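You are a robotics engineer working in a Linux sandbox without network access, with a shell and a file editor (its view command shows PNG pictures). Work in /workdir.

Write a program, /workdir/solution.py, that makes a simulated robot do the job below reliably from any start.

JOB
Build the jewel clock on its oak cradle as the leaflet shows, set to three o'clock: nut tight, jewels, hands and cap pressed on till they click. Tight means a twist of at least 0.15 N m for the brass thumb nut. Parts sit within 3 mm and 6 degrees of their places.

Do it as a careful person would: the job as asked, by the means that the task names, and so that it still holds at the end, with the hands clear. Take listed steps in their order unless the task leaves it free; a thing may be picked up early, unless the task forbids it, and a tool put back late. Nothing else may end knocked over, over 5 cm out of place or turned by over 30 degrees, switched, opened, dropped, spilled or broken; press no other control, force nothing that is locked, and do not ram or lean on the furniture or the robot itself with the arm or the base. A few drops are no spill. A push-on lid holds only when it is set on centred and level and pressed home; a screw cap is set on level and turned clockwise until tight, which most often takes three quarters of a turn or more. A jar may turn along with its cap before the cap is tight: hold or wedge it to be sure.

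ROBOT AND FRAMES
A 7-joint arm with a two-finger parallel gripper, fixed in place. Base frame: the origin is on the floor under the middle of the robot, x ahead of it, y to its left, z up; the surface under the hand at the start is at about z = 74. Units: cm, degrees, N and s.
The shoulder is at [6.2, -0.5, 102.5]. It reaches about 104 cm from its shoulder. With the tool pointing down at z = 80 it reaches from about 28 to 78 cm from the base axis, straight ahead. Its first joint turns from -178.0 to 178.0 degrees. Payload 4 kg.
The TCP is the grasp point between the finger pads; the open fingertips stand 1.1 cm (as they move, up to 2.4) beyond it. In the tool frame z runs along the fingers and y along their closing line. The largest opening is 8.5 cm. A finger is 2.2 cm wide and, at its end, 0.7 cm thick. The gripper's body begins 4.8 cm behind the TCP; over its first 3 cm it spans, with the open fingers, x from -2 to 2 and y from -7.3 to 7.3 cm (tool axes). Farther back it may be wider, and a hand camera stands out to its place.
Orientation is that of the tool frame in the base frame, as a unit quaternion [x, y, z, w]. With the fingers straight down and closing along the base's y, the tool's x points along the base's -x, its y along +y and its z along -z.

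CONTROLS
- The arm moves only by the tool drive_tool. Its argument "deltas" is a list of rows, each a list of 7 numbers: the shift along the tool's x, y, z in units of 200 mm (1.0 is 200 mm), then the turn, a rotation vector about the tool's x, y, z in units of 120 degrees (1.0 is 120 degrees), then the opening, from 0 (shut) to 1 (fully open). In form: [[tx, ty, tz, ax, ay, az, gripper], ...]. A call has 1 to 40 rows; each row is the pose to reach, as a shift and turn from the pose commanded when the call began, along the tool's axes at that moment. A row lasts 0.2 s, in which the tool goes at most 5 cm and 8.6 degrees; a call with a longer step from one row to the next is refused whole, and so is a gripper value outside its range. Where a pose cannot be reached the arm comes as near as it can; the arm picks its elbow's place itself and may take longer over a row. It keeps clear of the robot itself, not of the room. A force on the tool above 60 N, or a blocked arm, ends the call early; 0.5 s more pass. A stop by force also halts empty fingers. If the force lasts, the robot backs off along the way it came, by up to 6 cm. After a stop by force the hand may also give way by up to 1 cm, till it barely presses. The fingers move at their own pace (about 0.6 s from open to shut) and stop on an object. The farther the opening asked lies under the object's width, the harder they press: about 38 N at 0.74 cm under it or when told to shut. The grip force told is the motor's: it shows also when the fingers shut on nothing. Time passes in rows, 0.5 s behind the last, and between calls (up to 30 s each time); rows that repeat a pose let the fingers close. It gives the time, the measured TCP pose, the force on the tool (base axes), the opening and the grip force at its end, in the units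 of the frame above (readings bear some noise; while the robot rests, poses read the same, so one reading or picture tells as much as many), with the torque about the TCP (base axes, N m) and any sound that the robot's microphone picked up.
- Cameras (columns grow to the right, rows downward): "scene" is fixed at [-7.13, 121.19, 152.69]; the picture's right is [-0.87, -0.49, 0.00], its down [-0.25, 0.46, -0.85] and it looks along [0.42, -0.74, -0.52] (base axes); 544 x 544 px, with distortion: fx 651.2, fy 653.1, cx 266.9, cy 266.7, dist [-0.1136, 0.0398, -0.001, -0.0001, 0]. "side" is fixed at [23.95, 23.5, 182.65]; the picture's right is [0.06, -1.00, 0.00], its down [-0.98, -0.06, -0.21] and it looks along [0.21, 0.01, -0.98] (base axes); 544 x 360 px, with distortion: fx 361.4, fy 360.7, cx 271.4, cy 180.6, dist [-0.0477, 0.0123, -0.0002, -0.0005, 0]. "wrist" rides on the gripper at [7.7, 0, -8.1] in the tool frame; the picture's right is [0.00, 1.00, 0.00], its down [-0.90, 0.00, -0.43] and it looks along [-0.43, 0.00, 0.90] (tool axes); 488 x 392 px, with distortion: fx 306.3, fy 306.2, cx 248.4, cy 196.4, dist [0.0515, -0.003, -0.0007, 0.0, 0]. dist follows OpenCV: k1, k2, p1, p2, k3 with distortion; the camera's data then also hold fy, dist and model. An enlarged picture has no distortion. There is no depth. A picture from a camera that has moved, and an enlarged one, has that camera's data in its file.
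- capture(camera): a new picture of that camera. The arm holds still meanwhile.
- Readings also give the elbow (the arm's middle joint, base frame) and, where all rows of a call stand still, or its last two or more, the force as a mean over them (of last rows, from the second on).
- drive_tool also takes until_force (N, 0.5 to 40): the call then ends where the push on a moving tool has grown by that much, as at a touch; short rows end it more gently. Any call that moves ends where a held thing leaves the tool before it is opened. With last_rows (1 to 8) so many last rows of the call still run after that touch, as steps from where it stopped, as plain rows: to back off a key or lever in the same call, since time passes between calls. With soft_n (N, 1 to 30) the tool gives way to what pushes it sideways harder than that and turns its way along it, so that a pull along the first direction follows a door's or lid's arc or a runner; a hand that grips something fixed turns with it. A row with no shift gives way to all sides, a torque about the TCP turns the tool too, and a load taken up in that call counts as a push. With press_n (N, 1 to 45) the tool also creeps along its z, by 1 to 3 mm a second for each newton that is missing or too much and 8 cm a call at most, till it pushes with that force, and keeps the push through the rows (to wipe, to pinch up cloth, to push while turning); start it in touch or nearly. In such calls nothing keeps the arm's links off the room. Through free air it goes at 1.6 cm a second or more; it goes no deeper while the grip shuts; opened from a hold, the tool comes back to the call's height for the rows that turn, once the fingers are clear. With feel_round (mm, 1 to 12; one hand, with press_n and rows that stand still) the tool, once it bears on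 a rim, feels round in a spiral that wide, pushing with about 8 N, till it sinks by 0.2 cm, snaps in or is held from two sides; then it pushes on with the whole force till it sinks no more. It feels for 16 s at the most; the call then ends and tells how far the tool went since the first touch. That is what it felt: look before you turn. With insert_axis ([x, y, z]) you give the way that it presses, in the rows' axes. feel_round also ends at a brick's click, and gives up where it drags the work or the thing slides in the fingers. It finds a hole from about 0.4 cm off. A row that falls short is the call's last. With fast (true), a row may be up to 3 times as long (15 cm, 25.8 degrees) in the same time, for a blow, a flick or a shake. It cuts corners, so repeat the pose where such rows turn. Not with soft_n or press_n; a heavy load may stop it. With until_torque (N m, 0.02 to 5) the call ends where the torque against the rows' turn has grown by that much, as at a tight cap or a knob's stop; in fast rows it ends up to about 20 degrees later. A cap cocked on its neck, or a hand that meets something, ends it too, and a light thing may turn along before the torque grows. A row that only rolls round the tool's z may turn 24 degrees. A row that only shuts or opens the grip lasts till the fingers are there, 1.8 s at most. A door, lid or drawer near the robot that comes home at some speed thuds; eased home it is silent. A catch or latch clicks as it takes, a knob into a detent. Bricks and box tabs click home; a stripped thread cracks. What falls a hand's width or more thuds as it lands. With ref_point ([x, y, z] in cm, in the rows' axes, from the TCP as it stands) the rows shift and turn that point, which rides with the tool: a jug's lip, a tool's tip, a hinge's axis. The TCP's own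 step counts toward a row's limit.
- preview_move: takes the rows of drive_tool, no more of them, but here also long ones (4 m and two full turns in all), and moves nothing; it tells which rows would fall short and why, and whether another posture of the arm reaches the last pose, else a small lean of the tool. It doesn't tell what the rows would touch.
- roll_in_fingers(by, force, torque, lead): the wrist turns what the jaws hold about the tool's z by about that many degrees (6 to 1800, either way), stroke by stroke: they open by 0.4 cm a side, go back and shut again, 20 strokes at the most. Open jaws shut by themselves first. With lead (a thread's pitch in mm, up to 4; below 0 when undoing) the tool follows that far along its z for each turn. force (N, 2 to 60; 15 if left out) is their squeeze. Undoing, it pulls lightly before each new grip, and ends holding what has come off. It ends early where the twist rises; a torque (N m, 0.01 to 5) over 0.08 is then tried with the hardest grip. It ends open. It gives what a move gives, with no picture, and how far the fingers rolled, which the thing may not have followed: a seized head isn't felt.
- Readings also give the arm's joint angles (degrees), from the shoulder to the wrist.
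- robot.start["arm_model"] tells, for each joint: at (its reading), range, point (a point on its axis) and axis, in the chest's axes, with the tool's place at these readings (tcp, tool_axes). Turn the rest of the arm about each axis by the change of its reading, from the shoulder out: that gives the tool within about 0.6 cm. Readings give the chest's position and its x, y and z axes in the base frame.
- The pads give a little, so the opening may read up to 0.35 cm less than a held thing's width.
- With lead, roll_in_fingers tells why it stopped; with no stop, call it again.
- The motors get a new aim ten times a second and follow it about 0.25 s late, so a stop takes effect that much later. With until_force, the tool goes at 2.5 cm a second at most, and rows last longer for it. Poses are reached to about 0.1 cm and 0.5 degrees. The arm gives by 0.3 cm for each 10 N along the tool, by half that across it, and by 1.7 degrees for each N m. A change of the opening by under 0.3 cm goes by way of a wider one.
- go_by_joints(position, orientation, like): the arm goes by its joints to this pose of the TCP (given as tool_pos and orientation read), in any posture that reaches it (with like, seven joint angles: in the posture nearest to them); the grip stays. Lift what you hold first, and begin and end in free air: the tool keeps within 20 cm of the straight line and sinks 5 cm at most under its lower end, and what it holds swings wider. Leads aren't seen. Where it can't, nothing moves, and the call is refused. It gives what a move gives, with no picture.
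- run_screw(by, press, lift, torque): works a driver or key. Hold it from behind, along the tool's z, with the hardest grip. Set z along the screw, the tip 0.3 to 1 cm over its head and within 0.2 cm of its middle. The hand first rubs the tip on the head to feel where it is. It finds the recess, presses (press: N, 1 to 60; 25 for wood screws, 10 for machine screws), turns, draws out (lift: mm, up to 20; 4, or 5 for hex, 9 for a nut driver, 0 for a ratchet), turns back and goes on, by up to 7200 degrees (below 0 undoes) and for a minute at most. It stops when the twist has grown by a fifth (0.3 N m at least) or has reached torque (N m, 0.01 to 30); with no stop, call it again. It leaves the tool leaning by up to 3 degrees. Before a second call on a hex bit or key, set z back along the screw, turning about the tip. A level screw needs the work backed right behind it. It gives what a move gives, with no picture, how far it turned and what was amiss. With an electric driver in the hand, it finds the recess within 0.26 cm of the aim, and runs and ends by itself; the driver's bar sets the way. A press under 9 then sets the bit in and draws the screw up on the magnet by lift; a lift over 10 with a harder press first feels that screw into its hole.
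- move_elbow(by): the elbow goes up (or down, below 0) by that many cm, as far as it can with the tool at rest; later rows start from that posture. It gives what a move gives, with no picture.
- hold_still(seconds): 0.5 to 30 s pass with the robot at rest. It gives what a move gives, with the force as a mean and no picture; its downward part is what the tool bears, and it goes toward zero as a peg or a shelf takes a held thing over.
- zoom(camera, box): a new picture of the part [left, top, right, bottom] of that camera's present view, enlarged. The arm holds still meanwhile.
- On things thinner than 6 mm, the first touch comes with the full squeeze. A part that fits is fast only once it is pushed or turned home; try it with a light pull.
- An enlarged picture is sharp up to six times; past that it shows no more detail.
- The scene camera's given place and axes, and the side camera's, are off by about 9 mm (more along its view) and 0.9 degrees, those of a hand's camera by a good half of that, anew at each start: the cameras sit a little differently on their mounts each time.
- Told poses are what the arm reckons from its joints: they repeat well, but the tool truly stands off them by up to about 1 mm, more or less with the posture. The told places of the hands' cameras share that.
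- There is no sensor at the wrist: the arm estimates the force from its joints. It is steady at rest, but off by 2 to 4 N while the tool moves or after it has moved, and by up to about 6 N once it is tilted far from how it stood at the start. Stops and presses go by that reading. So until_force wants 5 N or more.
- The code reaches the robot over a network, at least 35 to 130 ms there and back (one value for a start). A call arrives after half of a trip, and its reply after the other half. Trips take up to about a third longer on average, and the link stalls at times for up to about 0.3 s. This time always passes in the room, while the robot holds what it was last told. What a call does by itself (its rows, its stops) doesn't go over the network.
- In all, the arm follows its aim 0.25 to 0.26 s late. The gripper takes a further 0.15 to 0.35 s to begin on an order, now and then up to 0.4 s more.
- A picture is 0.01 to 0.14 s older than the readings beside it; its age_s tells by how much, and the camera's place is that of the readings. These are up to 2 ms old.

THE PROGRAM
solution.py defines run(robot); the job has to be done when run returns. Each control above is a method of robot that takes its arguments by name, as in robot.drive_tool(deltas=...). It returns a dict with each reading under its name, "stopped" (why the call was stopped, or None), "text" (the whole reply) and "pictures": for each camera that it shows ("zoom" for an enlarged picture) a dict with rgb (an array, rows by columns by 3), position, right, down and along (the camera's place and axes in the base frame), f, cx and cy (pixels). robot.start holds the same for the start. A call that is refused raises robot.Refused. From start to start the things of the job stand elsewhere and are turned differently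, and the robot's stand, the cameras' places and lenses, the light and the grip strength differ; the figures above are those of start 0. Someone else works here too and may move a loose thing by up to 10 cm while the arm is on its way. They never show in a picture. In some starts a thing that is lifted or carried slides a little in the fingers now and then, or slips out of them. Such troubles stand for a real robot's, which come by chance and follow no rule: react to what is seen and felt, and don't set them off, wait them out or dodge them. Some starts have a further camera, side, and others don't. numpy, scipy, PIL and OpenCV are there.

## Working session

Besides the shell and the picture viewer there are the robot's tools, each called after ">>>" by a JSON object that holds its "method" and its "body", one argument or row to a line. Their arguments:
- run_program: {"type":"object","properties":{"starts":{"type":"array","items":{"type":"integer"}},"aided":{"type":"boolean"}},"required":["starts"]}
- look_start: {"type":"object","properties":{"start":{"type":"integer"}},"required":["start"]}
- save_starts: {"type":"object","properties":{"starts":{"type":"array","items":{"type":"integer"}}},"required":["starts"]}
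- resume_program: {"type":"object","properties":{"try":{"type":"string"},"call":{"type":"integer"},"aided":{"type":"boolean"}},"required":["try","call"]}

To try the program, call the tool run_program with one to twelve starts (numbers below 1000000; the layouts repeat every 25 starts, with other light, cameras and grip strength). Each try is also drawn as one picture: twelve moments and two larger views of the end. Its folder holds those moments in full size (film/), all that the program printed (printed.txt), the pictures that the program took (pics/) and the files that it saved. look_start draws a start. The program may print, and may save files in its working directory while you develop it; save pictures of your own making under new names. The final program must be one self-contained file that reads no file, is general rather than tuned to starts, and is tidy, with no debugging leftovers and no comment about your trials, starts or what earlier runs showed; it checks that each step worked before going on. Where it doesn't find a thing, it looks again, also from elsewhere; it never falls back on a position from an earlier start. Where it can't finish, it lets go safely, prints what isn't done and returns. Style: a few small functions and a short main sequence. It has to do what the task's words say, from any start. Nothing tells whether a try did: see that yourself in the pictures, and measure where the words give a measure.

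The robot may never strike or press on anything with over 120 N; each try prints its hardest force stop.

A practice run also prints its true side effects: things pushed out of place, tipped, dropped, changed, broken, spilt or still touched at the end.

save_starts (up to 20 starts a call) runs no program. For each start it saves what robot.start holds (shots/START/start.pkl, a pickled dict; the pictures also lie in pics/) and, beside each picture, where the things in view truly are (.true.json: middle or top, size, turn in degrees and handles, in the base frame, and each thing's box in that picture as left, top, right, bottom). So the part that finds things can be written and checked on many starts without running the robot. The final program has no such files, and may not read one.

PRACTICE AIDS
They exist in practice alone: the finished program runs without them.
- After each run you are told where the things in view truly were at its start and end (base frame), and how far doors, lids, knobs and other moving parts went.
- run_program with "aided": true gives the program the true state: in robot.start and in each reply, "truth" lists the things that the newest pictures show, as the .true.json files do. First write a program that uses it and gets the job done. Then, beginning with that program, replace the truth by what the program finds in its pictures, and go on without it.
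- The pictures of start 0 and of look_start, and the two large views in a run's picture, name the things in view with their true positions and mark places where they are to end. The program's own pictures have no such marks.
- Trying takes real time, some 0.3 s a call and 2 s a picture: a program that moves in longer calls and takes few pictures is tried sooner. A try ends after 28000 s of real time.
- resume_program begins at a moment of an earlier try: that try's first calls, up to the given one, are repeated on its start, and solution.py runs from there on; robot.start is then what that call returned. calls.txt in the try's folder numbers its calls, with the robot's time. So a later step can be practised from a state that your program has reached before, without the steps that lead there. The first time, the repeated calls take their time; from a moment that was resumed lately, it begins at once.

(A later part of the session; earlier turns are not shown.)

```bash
    Part("rubber ring", "ring", RING, FLAT, pose(-0.4 * Z), BARE_SHAFT,
         entry=5.6, width=2.35, side=(-0.3, 0.4), keep=-0.3, short=0.75, shut=1.8, straddle=1.2),
    Part("face", "face", FACE, propped(range(0, 30, 3)), pose(), None,
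         entry=5.2, width=4.4, side=(0.75, 1.6), keep=0.75, folds=12, straddle=1.5),
    Part("washer", "washer", WASHER, FLAT, pose(1.6 * Z), SHAFT_IN_BOSS,
         entry=3.6, width=2.75, side=(-0.3, 0.4), keep=-0.3, short=0.75, straddle=1.2),
    Part("nut", "nut", NUT, FLAT, pose(2.0 * Z), SHAFT_IN_BOSS,
         entry=3.2, width=2.35, side=(0, 0.8), keep=0.1, short=0.5, straddle=1.2),
    *[Part(f"{colour} jewel at {hour or 12}", colour, JEWEL, TUMBLED, pose(SOCKETS[hour]), FACE,
           entry=0.5, width=2.0, side=(0.15, 1.24), keep=0.6, clicks=True) for hour, colour in enumerate(2 * list(HUES))],
    Part("hour hand", "hand", HOUR, STREWN, pose(2.95 * Z, -90 * Z), SHAFT_IN_NUT,
         entry=2.3, width=1.6, side=(0.1, 0.85), keep=0.2, folds=1, straddle=0.75, clicks=True),
    Part("minute hand", "hand", MINUTE, STREWN, pose(3.85 * Z), SHAFT_IN_NUT,
         entry=1.4, width=1.6, side=(0.1, 0.85), keep=0.2, folds=1, straddle=0.55, clicks=True),
    Part("cap", "cap", CAP, TUMBLED, pose(4.8 * Z), SHAFT_IN_NUT,
         entry=0.5, width=1.35, side=(0, 0.95), keep=0.15, clicks=True),
]
E
cat > src/h_bench.py <<'E'


# ---------------------------------------------------------------- the bench: what stands in the hand's way

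SLACK = 1.3  # how much wider than a part the fingers open to take it
FURNITURE = np.array([(-99, 99, -99, 99, BENCH_Z), (-16, 16, -40, 40, BOARD_Z), (0, 99, 42.5, 99, 4.5),
                      (-99, 99, -99, -58, 99)])  # table, board, tray and wall: x and y from and to, and the top
CRADLE_BLOCK = np.array([(-9.2, 11.2, -9.2, 9.2, 0)])
BULK = {"face": [(9.2, 0.6), (2.3, 1.6)], "movement": [(3.4, 1.6), (0.6, 7.2)], "ring": [(1.2, 0.4)], "washer": [(1.4, 0.4)],
        "nut": [(1.2, 0.8)], "hand": [(0.8, 0.9)], "cap": [(0.7, 1.3)], **{colour: [(1.0, 1.7)] for colour in HUES}}


def hand_points(width, slack=SLACK):
    """Points on the fingers, open and shut on this width, then points that keep the rest of the hand 1 cm clear."""
    tip, near = fingertip(width), width / 2
    pads = [(x, s * y, z) for x in (-1.1, -0.55, 0, 0.55, 1.1) for s in (-1, 1)
            for y, z in [(near, tip), (near + 0.7, tip), (near + slack / 2 + 0.75, tip - 0.05), (near + slack / 2 + 1.7, tip - 1.5)]]
    links = [(x, s * y, z) for x in (-2.6, 0, 2.6) for s in (-1, 1) for y, z in [(near + 4.5, -1), (1.5, -1), (7.5, -4), (4, -4)]]
    body = [r * toward(a) + z * Z for r, z in [(4.8, -7), (5, -12), (5.5, -18), (5.5, -26), (6, -33)] for a in range(0, 360, 45)]
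    fittings = [(x, y, z) for x, z in [(10.2, -8), (7.5, -6), (-7, -8), (9, -16)] for y in (-2.5, 2.5)]
    return np.array(pads), np.array(links + body + fittings)


def gaps_to_blocks(points, blocks):
    x, y, z = np.moveaxis(points, -1, 0)[..., None]
    x0, x1, y0, y1, top = blocks.T
    return np.maximum(np.max([x0 - x, x - x1, y0 - y, y - y1], 0) - 0.1, z - top)


class Bench:
    """What is known of the bench: the clock so far, the loose parts and the part in the fingers."""

    def __init__(self, arm):
        self.arm = arm
        self.frame = self.clock = calibrate(arm, find_cradle(arm))
        self.survey = Survey(arm, self.frame)
        self.survey.look_everywhere()
        self.todo = list(PARTS)
        self.part = self.held = None  # the part in the fingers and its pose in the tool's frame
        self.lost_at = None

    def seat(self, part):
        return self.clock @ part.seat

    def has(self, shape):
        return any(part.shape is shape and part not in self.todo for part in PARTS)

    def posts(self, own=()):
        """All but the thing at the points own, as upright cylinders in the base frame: x, y, radius and top."""
        things = [(apply(self.clock, (9.9, y, 0)), [(0.4, 1.5)]) for y in (-1.45, 1.45)]
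        things += [(self.seat(part)[:3, 3], BULK[part.kind]) for part in PARTS if part not in self.todo]
        things += [(apply(self.clock, socket), [(1.1, 0.45)]) for socket in SOCKETS if self.has(FACE)]
        for kind in dict.fromkeys(part.kind for part in self.todo):
            count, rise = {"face": (1, 0.5), "movement": (1, 0), "ring": (1, 1.3), "washer": (1, 1.3)}.get(kind, (4, 0))
            things += [(spot + (rise - 0.7) * Z, np.add(BULK[kind], (0.1, 0))) for spot in self.survey.spots(kind, 0.45)[:count]
                       if all(norm((spot - point)[:2]) > 1.2 for point in own)]
        things += [(apply(self.frame, (-11.5, y, BOARD_Z)), [(0.4, 1.8)]) for y in (24.5, 30.5)]  # the ring's and washer's pegs
        return np.array([(*foot[:2], radius, foot[2] + height) for foot, bulk in things for radius, height in bulk])

    def gaps(self, points, posts):
        """Roughly how far each point is from the nearest thing."""
        local = apply(inv(self.frame), points)
        x, y, z = np.moveaxis(local, -1, 0)[..., None]
        leaflet = np.max([20.5 + 0.45 * z - x, abs(y) - 29, z - 26], 0)
        rounds = np.maximum(norm(points[..., None, :2] - posts[:, :2]) - posts[:, 2] - 0.2, points[..., 2:] - posts[:, 3])
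        cradle = gaps_to_blocks(apply(inv(self.clock), points), CRADLE_BLOCK)
        return np.concatenate([gaps_to_blocks(local, FURNITURE), cradle, rounds, leaflet], -1).min(-1)

    def aloft(self, T):
        """The pose raised till the hand and its load pass over everything: low, but high near the shaft and the tray."""
        pads, rest = hand_points(max(self.arm.width, self.arm.opening if self.part is None else 0))
        load = apply(self.held, self.part.corners) if self.part else pads
        points = apply(T, np.r_[pads, rest + 0.5 * Z, load])
        local = apply(inv(self.frame), points)
        shaft = self.clock[:3, 3:].T if self.has(MOVEMENT) else self.survey.spots("movement", 0.45)[:1]
        tall = (norm(points[:, None, :2] - shaft[:, :2]) < 4).any(1) | (local[:, 0] > -3) & (local[:, 1] > 39.5)
        return nudged(T, max(0, (np.where(tall, 6.4 + 0.6 * self.has(CAP), 3.2) - local[:, 2]).max()) * Z)

    def rise(self):
        self.arm.move(self.aloft(self.arm.at))

    def travel(self, goal):
        """Up, across and down to the goal."""
        if abs(self.arm.reply["joint angles"][2]) > 35:
            self.rise()
            self.arm.raise_elbow()
        start = self.aloft(self.arm.at)
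        path = [start] + line_to(start, self.aloft(goal), 4.0)
        heights = np.array([self.aloft(T)[2, 3] for T in path])
        heights[:-1] = np.maximum(heights[:-1], heights[1:])
        heights[1:] = np.maximum(heights[1:], heights[:-1])
        heights = np.minimum(np.maximum.accumulate(heights), np.maximum.accumulate(heights[::-1])[::-1])
        path = [nudged(T, (height - T[2, 3]) * Z) for T, height in zip(path, heights)]
        self.arm.move(path[0], *path, path[-1], goal)

    def look_at(self, point, half):
        """Two enlarged pictures of a place, from either side."""
        distance, views = max(22, 2.6 * half), []
        for aside in (-distance / 4, distance / 4):
            self.travel(self.arm.viewpoint(point, distance, aside=aside))
            views.append(self.arm.picture(point, half))
        return views


# ---------------------------------------------------------------- finding things

def tilt_of(T):
    return np.degrees(np.arccos(np.clip(T[2, 2], -1, 1)))


def lowest(part, T):
    return apply(T, part.corners)[:, 2].min()


def is_dark(views, T):
    """Whether a hand's hub and blade are darker than what lies around them."""
    points = apply(T, [(0, 0, 0.45), (1.8, 0, 0.07), (2.8, 0, 0.07)])
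    shares = [np.median([view.lab[v, u, 0] for u, v in view.project(points).clip(0, view.size - 1).astype(int)])
              / np.median(view.lab[..., 0]) for view in views]
    trace("dark", np.array(shares))
    return min(shares) < 0.6


def recognise(views, bench, part, spot):
    """The part's pose near the spot, or None if the pictures show something else."""
    fits = []
    for shape in (HOUR, MINUTE) if part.kind == "hand" else (part.shape,):
        guesses = []
        for turn in part.turns:
            T = pose(turn=turn_of(bench.frame)) @ turn
            centre = apply(T, min(part.middle[2], 1) * Z)
            guesses.append(nudged(T, np.r_[(spot - centre)[:2], spot[2] - 0.9 - apply(T, shape.corners)[:, 2].min()]))
        T = best_fit(views, shape, search(views, shape, guesses, 1.5 + 0.3 * min(part.radius, 7), 1.4)[:12])
        T = best_fit(views, shape, [T @ pose(turn=360 * k / max(part.folds, 1) * Z) for k in range(max(part.folds, 1))])
        fits.append((*support(views, shape, T)[::-1], shape, T))
    _, share, shape, T = max(fits, key=lambda fit: fit[0])
    trace("recognise", part.name, share, shape is part.shape, rel(shown(views, shape, T), bench.frame))
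    if shape is part.shape and share > 0.45 and (part.kind != "hand" or is_dark(views, T)):
        return settle(views, bench, part, T)
    return None


def settle(views, bench, part, T):
    """A part that lies nearly level lies quite level: on the table, the board, a peg, the cradle or the face."""
    rest = round(tilt_of(T) / 90) * 90
    if abs(tilt_of(T) - rest) < (4 if part.folds else 9):
        T = nudged(T, turn=swing(T[:3, 2], unit(T[:3, 2] * ((1, 1, 0) if rest == 90 else Z))))
        rise = min(bench.frame[2, 3] + np.array([BENCH_Z, BOARD_Z, BOARD_Z + 1, -0.4, 0, 0.6]) - lowest(part, T), key=abs)
        if abs(rise) < 0.45:
            T = refine(views, part.shape, nudged(T, rise * Z), SLIDE)
    return T


def find(bench, part):
    """Tries the likely places in turn, and looks over the bench again when they fail."""
    for _ in range(3):
        tried = [bench.seat(other)[:3, 3] for other in PARTS if other.kind == part.kind and other not in bench.todo]
        for _ in range(6):
            spots = [s for s in bench.survey.spots(part.kind, 0.25, bench.lost_at) if all(norm((s - t)[:2]) > 1.5 for t in tried)]
            if not spots:
                break
            views = bench.look_at(spots[0] + (part.shape is MOVEMENT) * 2 * Z, min(part.radius + 2.2, 12.5))
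            T = recognise(views, bench, part, spots[0])
            if T is not None:
                bench.lost_at = None
                return T
            tried.append(spots[0])
            bench.survey.look(spots[:1])
        bench.survey.look_everywhere()
        bench.lost_at = bench.clock[:3, 3]
    raise Trouble("it is nowhere to be seen")


def find_clock(bench):
    """Finds the cradle, or the face on it, again after it may have been moved."""
    shape, folds = (FACE, 12) if bench.has(FACE) else (CRADLE, 1)
    views = bench.look_at(bench.clock[:3, 3], 15)
    T, _ = track(views, shape, [bench.clock @ pose(turn=yaw * Z) for yaw in range(0, 360 // folds, 3)], 11, SLIDE)
    T = best_fit(views, shape, [T @ pose(turn=360 * k / folds * Z) for k in range(folds)], SLIDE)
    trace("clock", support(views, shape, T)[0], rel(T, bench.clock))
    if support(views, shape, T)[0] > 0.4 and (norm((T - bench.clock)[:3, 3]) > 0.25 or norm(turn_of(inv(bench.clock) @ T)) > 1):
        bench.clock = T
E
cat > src/i_grasp.py <<'E'


# ---------------------------------------------------------------- choosing a hold

LEANS = (-35, 55)  # how far the hand can lean, with its camera underneath and on top
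SHIFTS = np.array([(x, 0, z) for x in np.arange(-1.5, 1.6, 0.25) for z in np.arange(-0.4, 1.3, 0.05)])


def lean_of(T):
    return np.degrees(np.arctan2(T[2, 0], -T[2, 2]))


def approaches(bench, T):
    """The ways to come at a part from above: cost, and the tool's heading and angle in the part's frame."""
    level = np.cross(T[:3, 2], Z) if 5 < tilt_of(T) < 175 else bench.frame[:3, 1]
    for heading in bearing(level @ T[:3, :3]) + np.arange(0, 360, 15):
        for angle in range(-180, 180, 5):
            tool = T @ pointing((0, 0, 0), heading, angle)
            if abs(tool[2, 1]) < 0.25 and LEANS[0] - 1 < lean_of(tool) < LEANS[1] + 1 and reachable(tool @ pose(-3 * Z)):
                yield abs(tilt_and_heading(tool)[1]) / 150 + 2 * abs(tool[2, 1]) + abs(lean_of(tool)) / 100, heading, angle


def hold_at(bench, part, T, posts, heading, angle, up, keep):
    """The best hold from one direction whose fingers stay above keep along up: its cost and the tool in the part's frame."""
    G, tip = pointing(part.middle, heading, angle) @ pose(-fingertip(part.width) * Z), fingertip(part.width)
    pads, rest = hand_points(part.width)
    pads = pads + SHIFTS[:, None]
    line = apply(inv(G), np.linspace(*part.side, 15)[:, None] * Z) - SHIFTS[:, None]
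    inside = np.minimum(1.1 - abs(line[..., 0]), tip - line[..., 2] + 0.15 * abs(np.cos(np.radians(angle))))
    contact = (inside / 0.3).clip(0, 1).mean(1)
    clash = np.maximum(0.12 - bench.gaps(apply(T @ G, pads), posts).min(1), keep - (apply(G, pads) @ up).min(1))
    own = apply(inv(G), part.shape.points[::2]) if part.folds else np.zeros((1, 3))
    own = own[abs(abs(own[:, 1]) - part.width / 2 - 0.8) < 0.7] - SHIFTS[:, None]
    clash = np.maximum(clash, 0.12 + np.minimum(1.1 - abs(own[..., 0]), tip - own[..., 2]).max(1, initial=-1))
    cost = 3 * (1 - contact) + 10 * (0.3 - contact).clip(0) + 20 * clash.clip(0) + 0.4 * abs(SHIFTS[:, 0])
    G = G @ pose(SHIFTS[cost.argmin()])
    return cost.min() + 3 * max(0, -bench.gaps(apply(T @ G, rest), posts).min()), G


def best_hold(bench, part, T, options, limit):
    """Picks among (cost, heading, angle, up, keep) options; returns the tool's pose in the part's frame, or None, and up."""
    posts, best = bench.posts(apply(T, np.r_[part.shape.points[::3], [part.middle]])), (limit, None, None)
    for extra, *option in sorted(options, key=lambda option: option[0]):
        if extra > best[0] - 0.5:
            break
        cost, G = hold_at(bench, part, T, posts, *option)
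        if cost < 4.5 and cost + extra < best[0] and reachable(T @ G) and reachable(nudged(T @ G, 7 * Z)):
            best = (cost + extra, G, option[2]); note = cost, extra, option[:2], lean_of(T @ G), tilt_and_heading(T @ G)[1]
    trace("hold", *(note if best[1] is not None else ["none"]))
    return best[1:]


def plan_fitting(bench, part, T):
    """A hold in which the part can go straight to its seat, or None."""
    options = []
    for cost, heading, angle in approaches(bench, T):
        if abs(angle) <= 30:
            tool = bench.seat(part) @ pointing(3 * Z, heading, angle)
            if not part.folds:
                options.append((cost + abs(angle) / 15, heading, angle, Z, part.keep))
            elif reachable(tool) and reachable(nudged(tool, 8 * Z)):
                options.append((cost + abs(angle) / 15 + abs(tilt_and_heading(tool)[1]) / 150, heading, angle, Z, part.keep))
    return best_hold(bench, part, T, options, 7)[0]


def plan_turning(bench, part, T):
    """A hold in which the part can be set down upright, or else on its side, and its direction that will then be up."""
    options = []
    for cost, heading, angle in approaches(bench, T):
        for rest, more in [(0, 0), (90, 4), (-90, 4), (180, 8)]:
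            lean = np.clip(wrap(angle - rest), *LEANS)
            askew = abs(wrap(angle - rest - lean))
            up = (pointing(0 * Z, heading, angle) @ inv(pointing(0 * Z, 0, lean)))[:3, 2]
            floor = (part.corners @ up).min()
            if askew <= 15 and (rest == 0 or floor > -max(1.6, part.width * 0.8) or part.shape is MOVEMENT):
                options.append((cost + more + askew / 8 + abs(lean) / 60, heading, angle, up, floor + 0.1))
    return best_hold(bench, part, T, options, 16)


# ---------------------------------------------------------------- taking and setting down

def pick(bench, part, T, G):
    """Looks once more from just above, takes the part and lifts it."""
    arm = bench.arm
    arm.opening = part.width + SLACK
    bench.travel(nudged(T @ G, 5 * Z))
    view = arm.picture(apply(T, part.middle), min(part.radius + 1.2, 7))
    seen, share = track([view], part.shape, [T], 0.6, SLIDE if part.folds or tilt_of(T) % 180 > 5 else SLIDE[:5] + (99,))
    trace("above", share, rel(seen, T), rel(view.tool, arm.at))
    if share < 0.38:
        raise Trouble("it has been moved")
    arm.move(nudged(seen @ G, 2.2 * Z))
    if arm.move(seen @ G, step=0.5, until_force=9) and arm.at[2, 3] > (seen @ G)[2, 3] + 0.25:
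        raise Trouble("the fingers met something")
    held = inv(arm.at) @ seen
    arm.grip(part.shut)
    trace("grip", arm.width, arm.reply["gripper_force"])
    if abs(arm.width - part.width + 0.05) > 0.35:
        arm.grip(part.width + SLACK)
        raise Trouble("the fingers missed it")
    bench.part, bench.held = part, nudged(held, -apply(held, part.middle)[1] * Y)
    bench.survey.forget(apply(seen, part.middle), 1.5 if part.kind == "hand" else part.radius + 0.6)
    arm.move(nudged(arm.at, 2.5 * Z), step=1)


def let_go(bench, slack):
    """Eases any push and opens the fingers a little."""
    arm = bench.arm
    if norm((arm.reading() - arm.at)[:3, 3]) > 0.12:
        arm.move(arm.reading())
    arm.grip(arm.width + slack)
    bench.part = bench.held = None


def free_spot(bench, lean):
    """The tool's pose that stands its load on a clear part of the board, where the hand can lean either way."""
    part, posts, best = bench.part, bench.posts(), (-np.inf, None)
    for x in range(-12, 13, 2):
        for y in (*range(-36, -12, 2), *range(14, 37, 2)):
            spot = apply(bench.frame, (x, y, BOARD_Z))
            tool = pointing(spot, azimuth(spot), lean)
            T = tool @ bench.held
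            tool = nudged(tool, np.r_[(spot - apply(T, part.middle))[:2], spot[2] - lowest(part, T)])
            room = min((norm(posts[:, :2] - spot[:2]) - posts[:, 2]).min(), abs(y) - 9.5, 17 - abs(x), 41 - abs(y)) - part.radius
            clash = -bench.gaps(apply(tool, hand_points(part.width)[1]), posts).clip(max=0).min()
            worth = min(room, 4) - 2 * clash - abs(norm((spot - SHOULDER)[:2]) - 50) / 5 - norm((tool - bench.arm.at)[:3, 3]) / 50
            if worth > best[0] and reachable(tool) and reachable(nudged(tool, 8 * Z)):
                best = worth, tool
    trace("spot", best[0], lean, rel(best[1], bench.frame)[:3])
    return best[1]


def set_down(bench, up=Z):
    """Stands the held part on the board, with its direction up as nearly upward as the hand can lean."""
    arm, part = bench.arm, bench.part
    up = bench.held[:3, :3] @ up
    tool = free_spot(bench, np.clip(np.degrees(np.arctan2(up[0], -up[2])), *LEANS))
    spot = apply(tool @ bench.held, part.middle)
    bench.travel(nudged(tool, 1.3 * Z))
    arm.move(nudged(tool, -0.1 * Z), step=0.25, until_force=6); say(arm, "down")
    let_go(bench, SLACK)
    bench.survey.expect(part.kind, spot)
    arm.move(nudged(arm.at, 2.5 * Z), step=1.5)
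E
cat > src/j_fit.py <<'E'


# ---------------------------------------------------------------- fitting a part

def look_in_hand(bench, views):
    """Measures how the part now sits in the fingers: it may have turned as they shut, or slid since."""
    part, tool = bench.part, views[0].tool
    pivot = apply(bench.held, part.middle)
    rolls = (0, -14, 14) if part.keep < 0 else (0,)
    yaws = {0: (0,), 1: (0, -5, 5, -10, 10, -15, 15)}.get(part.folds, (0, -4, 4))
    guesses = [tool @ pose(pivot + slide * Z, (roll, pitch, 0)) @ pose(-pivot) @ bench.held @ pose(turn=yaw * Z)
               for slide in (0, 0.5, 1.0) for pitch in (0, -10, 10) for roll in rolls for yaw in yaws]
    T, share = track(views, part.shape, guesses, 0.7, (0, 0, 10, 0.7, 0.7, 0))
    trace("in hand", share, rel(inv(tool) @ T @ inv(bench.held) @ pose(pivot), pose(pivot)), bench.arm.width)
    if share < 0.4:
        raise Trouble("it does not show clearly in the fingers")
    bench.held = inv(tool) @ T
    for view in views:
        view.covers.append((part.shape, T))


def tool_on_seat(bench):
    """Where the tool stands when its load is seated; a round part is turned so that the fingers have room."""
    part, posts = bench.part, bench.posts()
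    pads = hand_points(part.width, 0.8)[0]
    tools = [bench.seat(part) @ pose(turn=spin * Z) @ inv(bench.held) for spin in ([0] if part.folds else range(0, 360, 15))]
    posts = posts[(posts[:, 3] > apply(tools[0], pads)[:, 2].min() + 0.3) & (norm(posts[:, :2] - bench.seat(part)[:2, 3]) > 2)]

    def cost(tool):
        room = (norm(apply(tool, pads[pads[:, 2] > 1.5])[:, None, :2] - posts[:, :2]) - posts[:, 2]).min(initial=0.9)
        return abs(tilt_and_heading(tool)[1]) / 100 - 3 * room + 9 * (not reachable(tool) or not reachable(nudged(tool, 8 * Z)))

    return min(tools, key=cost)


def line_up(bench):
    """Hangs the part over its seat, looks at both, and returns the tool's pose that seats it."""
    arm, part = bench.arm, bench.part
    tool, height = tool_on_seat(bench), part.entry + (1.3 if part.folds > 1 else 1.8)
    bench.travel(nudged(tool, height * Z))
    for _ in range(3):
        if abs(arm.width - part.width) > 0.45:
            raise Trouble("it is no longer between the fingers")
        middle = apply(arm.at @ bench.held, part.middle)
        views = [arm.picture(middle - 1.5 * Z, 4.5 if part.radius < 2 and part.shape is not JEWEL else 8),
                 arm.picture(middle, min(part.width / 2 + 1.2, 4) if part.folds < 2 else 5)]
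        look_in_hand(bench, views)
        if part.mark:
            clock, share = track(views[:1], part.mark, [bench.clock], 0.6, SLIDE if part.mark in (POCKET, FACE) else SLIDE[:5] + (99,))
            trace("mark", share, rel(clock, bench.clock))
            if share < 0.3:
                raise Trouble("its seat is not where it was")
            bench.clock = clock
        now, seat = arm.at @ bench.held, bench.seat(part)
        if not part.folds:
            seat = nudged(now, (seat - now)[:3, 3], swing(now[:3, 2], Z))
        tool = seat @ inv(bench.held)
        off = inv(arm.at) @ nudged(tool, height * Z)
        if norm(tilt_and_heading(tool)[0]) > 42 or not reachable(tool):
            raise Trouble("it sits askew in the fingers")
        if norm(off[:3, 3]) < 0.6 and norm(turn_of(off)) < 8:
            break
        arm.move(nudged(tool, height * Z))
    return tool


def push_on(bench, tool):
    """Lowers the part onto its seat, feeling for the hole if it catches; returns whether it got there."""
    arm, part, clicks = bench.arm, bench.part, bench.arm.clicks

    def gap():
        return arm.reading()[2, 3] - tool[2, 3] - part.short

    arm.move(nudged(tool, (part.entry + 0.5) * Z))
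    arm.move(nudged(tool, (part.short - 0.3) * Z), step=0.2, until_force=7); say(arm, "in"); trace("gap", gap(), (arm.reading() - tool)[:2, 3])
    if part.keep < 0:  # a thin part that is past the shaft's tip slides down by itself
        return gap() + part.short < part.entry - 1.2
    for push in (12, 18):
        if arm.clicks > clicks if part.clicks else gap() < 0.3:
            break
        if gap() < 0.3:
            arm.move(nudged(arm.at, -0.8 * Z), step=0.1, until_force=push)
        else:
            arm.drive([arm.at] * 3, press_n=push - 3, feel_round=2.5, insert_axis=(-arm.at[2, :3]).tolist())
        say(arm, f"push {push}"); trace("gap", gap(), (arm.reading() - tool)[:2, 3])
    return arm.clicks > clicks if part.clicks else gap() < 0.3


def mount(bench):
    """Puts the held part on its seat and lets go of it."""
    arm, part = bench.arm, bench.part
    for _ in range(3):
        if push_on(bench, line_up(bench)):
            if part.shape is NUT:  # a quarter turn starts it on the thread
                axis = bench.clock[:3, 3]
                arm.drive([pose(axis - 0.008 * k * Z, -6.5 * k * Z) @ pose(-axis) @ arm.at for k in range(1, 15)], until_torque=0.15)
                say(arm, "first turn")
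            let_go(bench, 0.8); say(arm, "let go")
            return
        arm.move(nudged(arm.at, (part.entry + 1) * Z), step=0.5)
    raise Trouble("it does not go on")


def tighten(bench):
    """Runs the nut down stroke by stroke, then pulls it up slowly to well over the twist asked."""
    arm, axis = bench.arm, bench.clock[:3, 3]
    grasp = pointing(axis + (2.17 + fingertip(2.35)) * Z, azimuth(axis) + 120)
    arm.opening = 3.5
    bench.travel(nudged(grasp, 2 * Z))
    for _ in range(18):
        arm.move(grasp, step=1)
        arm.grip(0)
        if abs(arm.width - 2.3) > 0.3:
            arm.grip(3.5)
            raise Trouble("the fingers missed it")
        snug = arm.roll(240, until_torque=0.13); say(arm, "stroke")
        tight = snug and arm.roll(45, step=1.5, until_torque=0.35)
        if snug: say(arm, "tighten"); trace(tilt_and_heading(arm.at)[1])
        arm.grip(3.5)
        if tight:
            return
        arm.roll((tilt_and_heading(arm.at)[1] - 120 + 330) % 360 - 330)
    raise Trouble("it does not come tight")


def press_on_top(bench, part):
    """Presses on a part with the fingertips."""
    arm, seat, clicks = bench.arm, bench.seat(part)[:3, 3], bench.arm.clicks
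    top = 1.6 if part.shape is MOVEMENT else part.corners[:, 2].max()
    tool = pointing(seat + (top + fingertip(part.straddle)) * Z, azimuth(seat))
    arm.opening = part.straddle
    bench.travel(nudged(tool, (part.entry + 0.8) * Z))
    for push in (8, 13, 18) if part.clicks else (7,):
        arm.move(nudged(tool, -(0.04 * push) * Z), step=0.2 if push < 9 else 0.1, until_force=push); say(arm, f"tamp {part.name} {push}")
        trace("top", arm.reading()[2, 3] - tool[2, 3])
        if arm.clicks > clicks:
            break
    bench.rise()


def is_seated(bench, part):
    """Measures the part on its seat from two sides, and with it where the clock now stands."""
    seat = bench.seat(part)
    views = bench.look_at(apply(seat, part.middle), min(part.radius + 2, 10))
    shape, start = (BARE_SHAFT, bench.clock) if part.shape is MOVEMENT else (part.shape, seat)
    T = shown(views, shape, best_fit(views, shape, search(views, shape, [start], 0.4, 1.0), (0, 0, 0, 2, 2, 0)))
    off, turn, share = (T - start)[:3, 3], turn_of(T @ inv(start)), support(views, shape, T)[0]
    trace("seated", part.name, share, off, turn)
    if share < 0.38 or off[2] > 0.2 or norm(turn[:2]) > 5 or part.folds and abs(turn[2]) > 4.5:
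        return False
    if part.shape in (MOVEMENT, FACE):
        bench.clock = nudged(bench.clock, off * (1, 1, 0), turn * Z * (part.shape is FACE))
    elif part.shape is RING:
        bench.clock = track(views, BARE_SHAFT, [bench.clock], 0.5, SLIDE[:5] + (99,))[0]
    return True


def secure(bench, part, clicks):
    """Makes sure that the part is home; clicks is the count of catches taken before it was fitted."""
    arm = bench.arm
    if part.shape is NUT:
        tighten(bench)
    bench.rise()
    if part.clicks and arm.clicks <= clicks:
        press_on_top(bench, part)
    if (part.shape is not JEWEL or arm.clicks <= clicks) and not is_seated(bench, part):
        press_on_top(bench, part)
        if not is_seated(bench, part):
            raise Trouble("it is not on its seat")
    others = [other for other in PARTS if other.clicks and other not in bench.todo]
    for other in sorted(others[::-1], key=lambda other: norm((other.seat - part.seat)[:2, 3])):
        if arm.clicks < clicks + part.clicks:  # another catch has let go
            press_on_top(bench, other)
E
cat > src/k_main.py <<'E'


# ---------------------------------------------------------------- the job

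def recover(bench):
    """Gets the hand empty and clear, and looks at what has changed."""
    arm, part = bench.arm, bench.part
    here = np.r_[apply(arm.at, 2 * Z)[:2], bench.frame[2, 3] + BOARD_Z]
    if part and abs(arm.width - part.width) < 0.45:
        set_down(bench)
    else:
        bench.part = bench.held = None
        bench.rise()
        bench.survey.look([here])
        bench.lost_at = here
    if norm((here - bench.clock[:3, 3])[:2]) < 12:
        find_clock(bench)


def install(bench, part):
    """Finds a part, stands it upright if need be, fits it and checks it; starts over when something goes wrong."""
    clicks, trouble = bench.arm.clicks, None
    for _ in range(12):
        try:
            if trouble:
                recover(bench)
                trouble = None
            T = find(bench, part)
            off = inv(bench.seat(part)) @ T
            if norm(off[:2, 3]) > 0.4 or tilt_of(off) > 12 or part.folds and norm(turn_of(off)) > 6:
                hold = plan_fitting(bench, part, T)
                if hold is None:
                    hold, up = plan_turning(bench, part, T)
                    if hold is None:
                        raise Trouble("the fingers cannot get at it")
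                    pick(bench, part, T, hold)
                    set_down(bench, up)
                    checkpoint(bench, "turned " + part.name)
                    continue
                pick(bench, part, T, hold)
                mount(bench)
            secure(bench, part, clicks)
            return
        except Trouble as new:
            trouble = new
            print(f"{part.name}: {trouble}"); trace("TROUBLE", part.name, trouble)
    raise Trouble(f"the {part.name} could not be fitted")


def build(robot):
    bench = restore(robot, BLOB) if BLOB else Bench(Arm(Proxy(robot)))
    while bench.todo:
        TAG[0] = bench.todo[0].name; checkpoint(bench, "next " + bench.todo[0].name)
        install(bench, bench.todo[0])
        bench.todo.pop(0)
    checkpoint(bench, "end")
    for part in PARTS[5:]:
        TAG[0] = 'final'
    views = bench.look_at(bench.clock[:3, 3] + Z, 9.5)
    bench.clock = track(views, FACE, [bench.clock], 0.5, SLIDE)[0]
    for part in PARTS[5:]:
        T = shown(views, part.shape, refine(views, part.shape, bench.seat(part), LEVEL))
        trace("final", part.name, support(views, part.shape, T)[0], rel(T, bench.seat(part))[[0, 1, 2, 5]])
    bench.arm.move(nudged(bench.arm.at, 5 * Z))
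    trace("FINISHED clicks", bench.arm.clicks)


def run(robot):
    try:
        build(robot)
    except Exception:
        traceback.print_exc()
    dump()
E
python3 - <<'E'
def sub(f,a,b,n=1):
    s=open(f).read(); assert a in s,(f,a); open(f,'w').write(s.replace(a,b,n))
f='/workdir/src/z_dev.py'
sub(f,"bench={k: v for k, v in vars(bench).items() if k not in ('arm', 'survey', 'todo')}","bench={k: v for k, v in vars(bench).items() if k not in ('arm', 'survey', 'todo', 'part')} | dict(part=bench.part and bench.part.name)")
sub(f,"b.survey = Survey(a, b.cradle)","b.part = b.part and [q for q in PARTS if q.name == b.part][0]\n    b.survey = Survey(a, b.frame)")
sub(f,"""    trace('== checkpoint', name, a.reply['clock'], a.reply['joint angles'])""","""    trace('==', name, a.reply['clock'], 'J3', a.reply['joint angles'][2])""")
sub(f,"""    trace(what, r['clock'], 'F', r['force'], 'T', r['wrist_torque'], 'w', r['grip_width'], r['gripper_force'], '|'.join(extra)[:420])""",
"""    text = '|'.join(l for l in extra if not l.startswith('mean force')).replace("; the commanded pose now lies on the row's line, as far along as the tool got", '').replace('the force on the tool changed by as much as was asked', 'FORCE').replace('; the commanded pose is now the measured one', '').replace('the torque grew by the amount asked', 'TORQUE')
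    trace(what, 'F', r['force'], 'Tz', r['wrist_torque'][2], 'w', r['grip_width'], text[:300])""")
E
echo "" > x0.py; ./mk.sh x0.py; python3 -m pyflakes lib.py 2>/dev/null | head; python3 -c "import lib"
```

```text
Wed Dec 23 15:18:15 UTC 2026
```

```bash
cd /workdir && cat mk.sh && wc -l src/*.py && cat src/a_geo.py src/b_models.py src/c_vision.py
```

```text
#!/bin/bash
# dev build: all of src + an experiment file; with RUN CALL also the checkpoint to resume from
cat src/[a-y]_*.py src/z_dev.py > lib.py; cp lib.py solution.py
python3 - "$2" "$3" >> solution.py <<'PY'
import sys,pickle,base64
if sys.argv[1]:
    S=pickle.load(open(f'runs/{sys.argv[1]}/log.pkl','rb'))[1]; n=int(sys.argv[2])
    print('BLOB =',repr(base64.b64encode(pickle.dumps((n,S['ck'][n])))))
else: print('BLOB = None')
PY
cat $1 >> solution.py; python3 -c "import ast;ast.parse(open('solution.py').read())"; date
  118 src/a_geo.py
   46 src/b_models.py
  132 src/c_vision.py
  155 src/d_arm.py
   71 src/e_setup.py
  103 src/f_survey.py
   68 src/g_parts.py
  182 src/h_bench.py
  143 src/i_grasp.py
  173 src/j_fit.py
   73 src/k_main.py
   64 src/z_dev.py
 1328 total
from dataclasses import dataclass

import cv2
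import numpy as np
from scipy.optimize import least_squares
from scipy.spatial import ConvexHull, cKDTree
from scipy.spatial.transform import Rotation

# ---------------------------------------------------------------- poses

X, Y, Z = np.eye(3)


def pose(at=(0, 0, 0), turn=(0, 0, 0)):
    """4x4 pose from a place (cm) and a rotation vector (degrees)."""
    T = np.eye(4)
    T[:3, :3] = Rotation.from_rotvec(np.array(turn, float), degrees=True).as_matrix()
    T[:3, 3] = at
    return T


def turn_of(T):
    return Rotation.from_matrix(T[:3, :3]).as_rotvec(degrees=True)


def inv(T):
    return np.linalg.inv(T)


def apply(T, points):
    return np.asarray(points, float) @ T[:3, :3].T + T[:3, 3]


def nudged(T, shift=(0, 0, 0), turn=(0, 0, 0)):
    """T turned about its own origin and shifted, both along the base's axes."""
    out = pose(turn=turn) @ T
    out[:3, 3] = T[:3, 3] + shift
    return out


def norm(v):
    return np.linalg.norm(v, axis=-1)


def unit(v):
    return v / (norm(v)[..., None] + 1e-12)


def wrap(angle):
    return (angle + 180) % 360 - 180


def bearing(v):
    return np.degrees(np.arctan2(v[1], v[0]))


def toward(angle):
    return np.array([np.cos(np.radians(angle)), np.sin(np.radians(angle)), 0])


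def swing(a, b):
    """The shortest rotation vector that takes direction a to direction b."""
    axis = np.cross(a, b)
    return unit(axis) * np.degrees(np.arctan2(norm(axis), np.dot(a, b)))


# ---------------------------------------------------------------- shapes

def lathe(*profile, at=(0, 0), sides=24):
    """Rings of a round, convex piece from (radius, height) pairs."""
    circle = np.array([toward(360 * k / sides) for k in range(sides)])
    return np.array([circle * r + (*at, z) for r, z in profile])


def prism(corners, *heights):
    return np.array([[(x, y, z) for x, y in corners] for z in heights], float)


def block(x0, x1, y0, y1, *heights):
    return prism([(x0, y0), (x1, y0), (x1, y1), (x0, y1)], *heights)


class Shape:
    """Convex pieces, each a stack of rings; a piece of one ring is a drawn line, such as a hole's rim."""

    def __init__(self, *pieces, step=0.15):
        self.hulls = [np.unique(ConvexHull(p.reshape(-1, 3)).equations.round(5), axis=0)
                      for p in pieces if len(p) > 1]
        self.corners = np.concatenate([p.reshape(-1, 3) for p in pieces])
        rows = []
        for piece in pieces:
            for ring in piece:
                rows += [(a, b, 0 * Z, 0 * Z) for a, b in zip(ring, np.roll(ring, -1, 0))]
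            for low, high in zip(piece, piece[1:]):
                normal = np.cross(np.roll(low, -1, 0) - low, high - low) * (len(low) > 12)
                rows += zip(low, high, normal, np.roll(normal, 1, 0))
        samples = []
        for a, b, left, right in rows:
            n = max(1, round(norm(b - a) / step))
            samples += [(a + (b - a) * (k + 0.5) / n, (b - a) / n, left, right) for k in range(n)]
        self.points, self.spans, self.left, self.right = np.array(samples).transpose(1, 0, 2)

    def hides(self, points, eye, margin=-0.005):
        """Which points are hidden from the eye, all in the shape's own frame."""
        hidden = np.zeros(len(points), bool)
        for planes in self.hulls:
            start = points @ planes[:, :3].T + planes[:, 3] - margin
            rate = (eye - points) @ planes[:, :3].T + 1e-12
            cross = -start / rate
            hidden |= np.where(rate < 0, cross, 0).max(1).clip(0) < np.where(rate > 0, cross, 1).min(1)
        return hidden

    def edges(self, eye):
        """Points on the creases and outlines seen from the eye, and the piece of edge that each stands for."""
        sight = eye - self.points
        keep = (self.left * sight).sum(1) * (self.right * sight).sum(1) <= 0
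        keep[keep] = ~self.hides(self.points[keep], eye)
        return self.points[keep], self.spans[keep]


# ---------------------------------------------------------------- the kit (cm; x is twelve o'clock)

NOTCHED = [(-2.86, -2.86), (2.86, -2.86), (2.86, -0.9), (4.65, -0.9), (4.65, 0.9), (2.86, 0.9), (2.86, 2.86), (-2.86, 2.86)]
POCKET = Shape(prism(NOTCHED, 0))
CRADLE = Shape(prism(NOTCHED, 0), block(-9.2, 11.2, -9.2, 9.2, 0), step=0.4)
BOARD_Z, BENCH_Z = -2.6, -3.5  # from the cradle's top

SOCKETS = [7.07 * toward(-30 * hour) + 0.6 * Z for hour in range(12)]
SHAFT = [lathe((0.4, -0.35), (0.4, 2.68), (0.3, 2.78), sides=16), lathe((0.275, 2.78), (0.275, 3.77), sides=16),
         lathe((0.19, 3.77), (0.19, 4.65), sides=16), lathe((0.12, 4.65), (0.12, 5.18), sides=16)]
BOSS = lathe((2.22, 0.62), (2.2, 1.61))
BARE_SHAFT = Shape(block(-2.8, 2.8, -2.8, 2.8, -0.45, -0.4), *SHAFT)
SHAFT_IN_BOSS = Shape(BOSS, *SHAFT)
SHAFT_IN_NUT = Shape(BOSS, lathe((1.19, 2), (1.19, 2.8)), *SHAFT[1:])

MOVEMENT = Shape(block(-2.8, 2.8, -2.8, 2.8, 0.15, 1.6), *[piece + 2 * Z for piece in SHAFT],
                 lathe((0.77, 0.56), at=(3.66, 0)), lathe((0.4, 0.56), at=(3.66, 0)), step=0.3)
FACE = Shape(lathe((8.97, 0.6), sides=72), BOSS, lathe((0.44, 1.62)), block(8.97, 10.8, -1, 1, 0.5),
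             *[lathe((r, 1.07), at=c[:2]) for c in SOCKETS for r in (1.085, 1.29)], step=0.4)
RING = Shape(lathe((1.2, 0), (1.2, 0.38)), lathe((0.5, 0)), lathe((0.5, 0.4)))
WASHER = Shape(lathe((1.4, 0), (1.4, 0.31), (0.5, 0.42)), lathe((0.5, 0)))
NUT = Shape(lathe((1.19, 0), (1.19, 0.8)), lathe((0.5, 0)), lathe((0.5, 0.8)))
JEWEL = Shape(lathe((0.87, 0), (0.985, 0.15), (0.985, 1.24), (0.59, 1.7)))
CAP = Shape(lathe((0.675, 0), (0.675, 0.55), (0.675, 0.97), (0.35, 1.28)))


def clock_hand(hole, widest, half_width, length):
    blade = [(0.7, -0.23), (widest, -half_width), (length, 0), (widest, half_width), (0.7, 0.23)]
    return Shape(lathe((0.79, 0), (0.79, 0.84)), lathe((hole, 0)), lathe((hole, 0.86)), prism(blade, 0.07))


HOUR = clock_hand(0.36, 2.8, 0.63, 4.6)
MINUTE = clock_hand(0.27, 4.1, 0.44, 6.7)


def fingertip(width):
    """How far the fingertips stand beyond the TCP at this opening."""
    return np.sqrt(32.7 - (width / 2 - 0.55) ** 2) - 3.29


def fingers(width):
    tip, y = fingertip(width), width / 2
    parts = [(1.15, y - 0.03, y + 0.8, tip + 0.05), (1.2, y + 0.7, y + 1.7, tip - 1.5), (1.9, y - 0.03, y + 4, tip - 3.6)]
    return Shape(*[block(-x, x, s * near, s * far, -6, end) for x, near, far, end in parts for s in (1, -1)], step=9)


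# ---------------------------------------------------------------- fitting shapes to pictures

FREE, LEVEL, SLIDE = (0, 0, 0, 0, 0, 0), (0, 0, 0, 99, 99, 0), (0, 0, 999, 99, 99, 0)


def camera_pose(picture):
    axes = np.c_[picture["right"], picture["down"], picture["along"]]
    return pose(picture["position"], Rotation.from_matrix(axes).as_rotvec(degrees=True))


class View:
    """A picture of the hand's camera, with the camera's and the tool's pose."""

    def __init__(self, picture, mount, fix, width):
        self.rgb, self.f, self.centre = picture["rgb"], picture["f"], np.array([picture["cx"], picture["cy"]])
        self.size = np.array(self.rgb.shape[1::-1])
        self.told = camera_pose(picture)
        self.camera, self.tool = self.told @ fix, self.told @ inv(mount)
        self.covers = [(fingers(width), self.tool)]
        self.lab = cv2.GaussianBlur(cv2.cvtColor(self.rgb.astype(np.float32) / 255, cv2.COLOR_RGB2Lab), (0, 0), 1.0)
        gx, gy = (cv2.Sobel(self.lab, cv2.CV_32F, d, 1 - d, scale=1 / 8) for d in (1, 0))
        self.faint = 0.35 + 2 * float(np.median(norm(gx)))
        slopes = [norm(gx * np.float32(np.cos(a)) + gy * np.float32(np.sin(a))) for a in np.arange(8) * np.pi / 8]
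        maps = []
        for k in range(8):
            crisp = (slopes[k] - np.maximum(0.6 * slopes[k - 4], cv2.GaussianBlur(slopes[k], (0, 0), 4))).clip(0)
            maps.append(cv2.blur(cv2.dilate(crisp / (crisp + self.faint), np.ones((3, 3))), (3, 3))[::2, ::2] - 0.25)
        self.maps = np.array(maps)

    def project(self, points):
        q = apply(inv(self.camera), points)
        return q[..., :2] / q[..., 2:] * self.f + self.centre

    def on_plane(self, pixels, z):
        rays = np.insert((np.array(pixels, float) - self.centre) / self.f, 2, 1, axis=-1) @ self.camera[:3, :3].T
        return self.camera[:3, 3] + rays * (z - self.camera[2, 3]) / rays[..., 2:]

    def sees(self, points, margin=3):
        pixels = self.project(points)
        seen = ((pixels > margin) & (pixels < self.size - margin)).all(1)
        for shape, T in self.covers:
            seen &= ~shape.hides(apply(inv(T), points), apply(inv(T), self.camera[:3, 3]))
        return seen

    def outline(self, shape, T):
        """The shape's visible edges: points, pixels, normals and lengths in the picture."""
        points, spans = shape.edges(apply(inv(T), self.camera[:3, 3]))
        points, spans = apply(T, points), spans @ T[:3, :3].T
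        seen = self.sees(points)
        points, pixels = points[seen], self.project(points[seen])
        along = self.project(points + spans[seen]) - pixels
        crowd = cKDTree(pixels).query_ball_point(pixels, 2.0, return_length=True)
        return points, pixels, unit(along)[:, ::-1] * (1, -1), norm(along) / crowd

    def match(self, shape, T, reach):
        """For each edge point, the offset to the best edge within reach pixels, and that edge's strength."""
        points, pixels, normals, lengths = self.outline(shape, T)
        if not len(points):
            return points, pixels, normals, lengths, lengths, lengths
        steps = np.arange(-reach - 1.5, reach + 1.6, 0.5)
        spots = (pixels[:, None] + normals[:, None] * steps[:, None]).astype(np.float32)
        profile = cv2.remap(self.lab, spots[..., 0], spots[..., 1], cv2.INTER_LINEAR, borderMode=cv2.BORDER_REPLICATE)
        slope = norm(profile[:, 4:] - profile[:, :-4]) / 2
        before, here, after, steps = slope[:, :-2], slope[:, 1:-1], slope[:, 2:], steps[3:-3]
        strength = (here >= before) * (here >= after) * here ** 2 / (here ** 2 + self.faint ** 2 * 2)
        best = np.arange(len(points)), (strength * np.exp(-0.5 * (steps / reach) ** 2)).argmax(1)
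        fine = (before[best] - after[best]) / (before[best] - 2 * here[best] + after[best] - 1e-6) / 4
        return points, pixels, normals, lengths, steps[best[1]] + fine.clip(-0.25, 0.25), strength[best]

    def votes(self, shape, T, reach):
        """How well the outline lies on edges, for each shift in the picture (in steps of two pixels)."""
        _, pixels, normals, lengths = self.outline(shape, T)
        if getattr(self, "reach", None) != reach:
            padded = np.pad(self.maps, ((0, 0), (reach, reach), (reach, reach)))
            self.reach, self.windows = reach, np.lib.stride_tricks.sliding_window_view(padded, (2 * reach + 1,) * 2, (1, 2))
        bins = np.round(np.arctan2(normals[:, 1], normals[:, 0]) * 8 / np.pi).astype(int) % 8
        u, v = np.round(pixels / 2).astype(int).T
        return np.tensordot(lengths.astype(np.float32), self.windows[bins, v, u], 1)


def search(views, shape, guesses, span, rise=0.0):
    """Shifts each guess (all near one place) by up to span sideways and rise upward onto the edges; best first."""
    at = apply(guesses[0], shape.corners.mean(0))
    step = 2.5 * norm(at - views[0].camera[:3, 3]) / views[0].f
    flat, tall = np.arange(-int(span / step), int(span / step) + 1) * step, np.arange(-int(rise / step / 2), int(rise / step / 2) + 1) * step * 2
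    shifts = np.stack(np.meshgrid(flat, flat, tall), -1).reshape(-1, 3)
    moves = [np.round((v.project(at + shifts) - v.project(at)) / 2).astype(int) for v in views]
    reaches = [abs(m).max() for m in moves]
    found = []
    for T in guesses:
        total = sum(v.votes(shape, T, r)[m[:, 1] + r, m[:, 0] + r] for v, m, r in zip(views, moves, reaches))
        found.append((total.max(), nudged(T, shifts[total.argmax()])))
    return [T for _, T in sorted(found, key=lambda f: -f[0])]


def refine(views, shape, start, hold=FREE):
    """Least-squares fit of a pose to the edges; hold ties its shift (cm) and turn (degrees) to the start."""
    T, prior = start, np.diag((np.array(hold) + (1, 1, 1, 0.1, 0.1, 0.1)) ** 2)
    for reach in (5, 4, 3, 2, 2):
        slopes, offsets, strengths = [], [], []
        for view in views:
            points, pixels, normals, lengths, offset, strength = view.match(shape, T, reach)
            slope = np.stack([((view.project(points + 0.01 * axis) - pixels) * normals).sum(1) * 100 for axis in (X, Y, Z)], 1)
            slopes.append(np.c_[slope, np.radians(np.cross(points - T[:3, 3], slope))])
            offsets.append(offset)
            strengths.append(strength * lengths / 6)
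        A, offset, strength = (np.concatenate(v) for v in (slopes, offsets, strengths))
        gone, step = np.r_[T[:3, 3] - start[:3, 3], turn_of(T @ inv(start))], np.zeros(6)
        for _ in range(4):
            weight = strength / (1 + ((offset - A @ step) / (0.4 * reach)) ** 2)
            step = np.linalg.solve(A.T * weight @ A + prior, A.T * weight @ offset - prior @ gone)
        T = nudged(T, step[:3], step[3:])
    return T


def support(views, shape, T):
    """The share of the outline that lies on edges, and the evidence for the pose in pixels of edge."""
    length, offset, strength = (np.concatenate(v) for v in zip(*[view.match(shape, T, 3)[3:] for view in views]))
    met = (length * strength * np.exp(-0.5 * (offset / 1.3) ** 2)).sum()
    return met / (length.sum() + 1e-9), met - 0.3 * length.sum()


def best_fit(views, shape, guesses, hold=FREE):
    return max((refine(views, shape, T, hold) for T in guesses), key=lambda T: support(views, shape, T)[1])


def track(views, shape, guesses, span, hold):
    """Finds a shape again near where it should be; returns its pose and the share of its outline that shows."""
    T = best_fit(views, shape, search(views, shape, guesses, span)[:5], hold)
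    return shown(views, shape, T), support(views, shape, T)[0]
```

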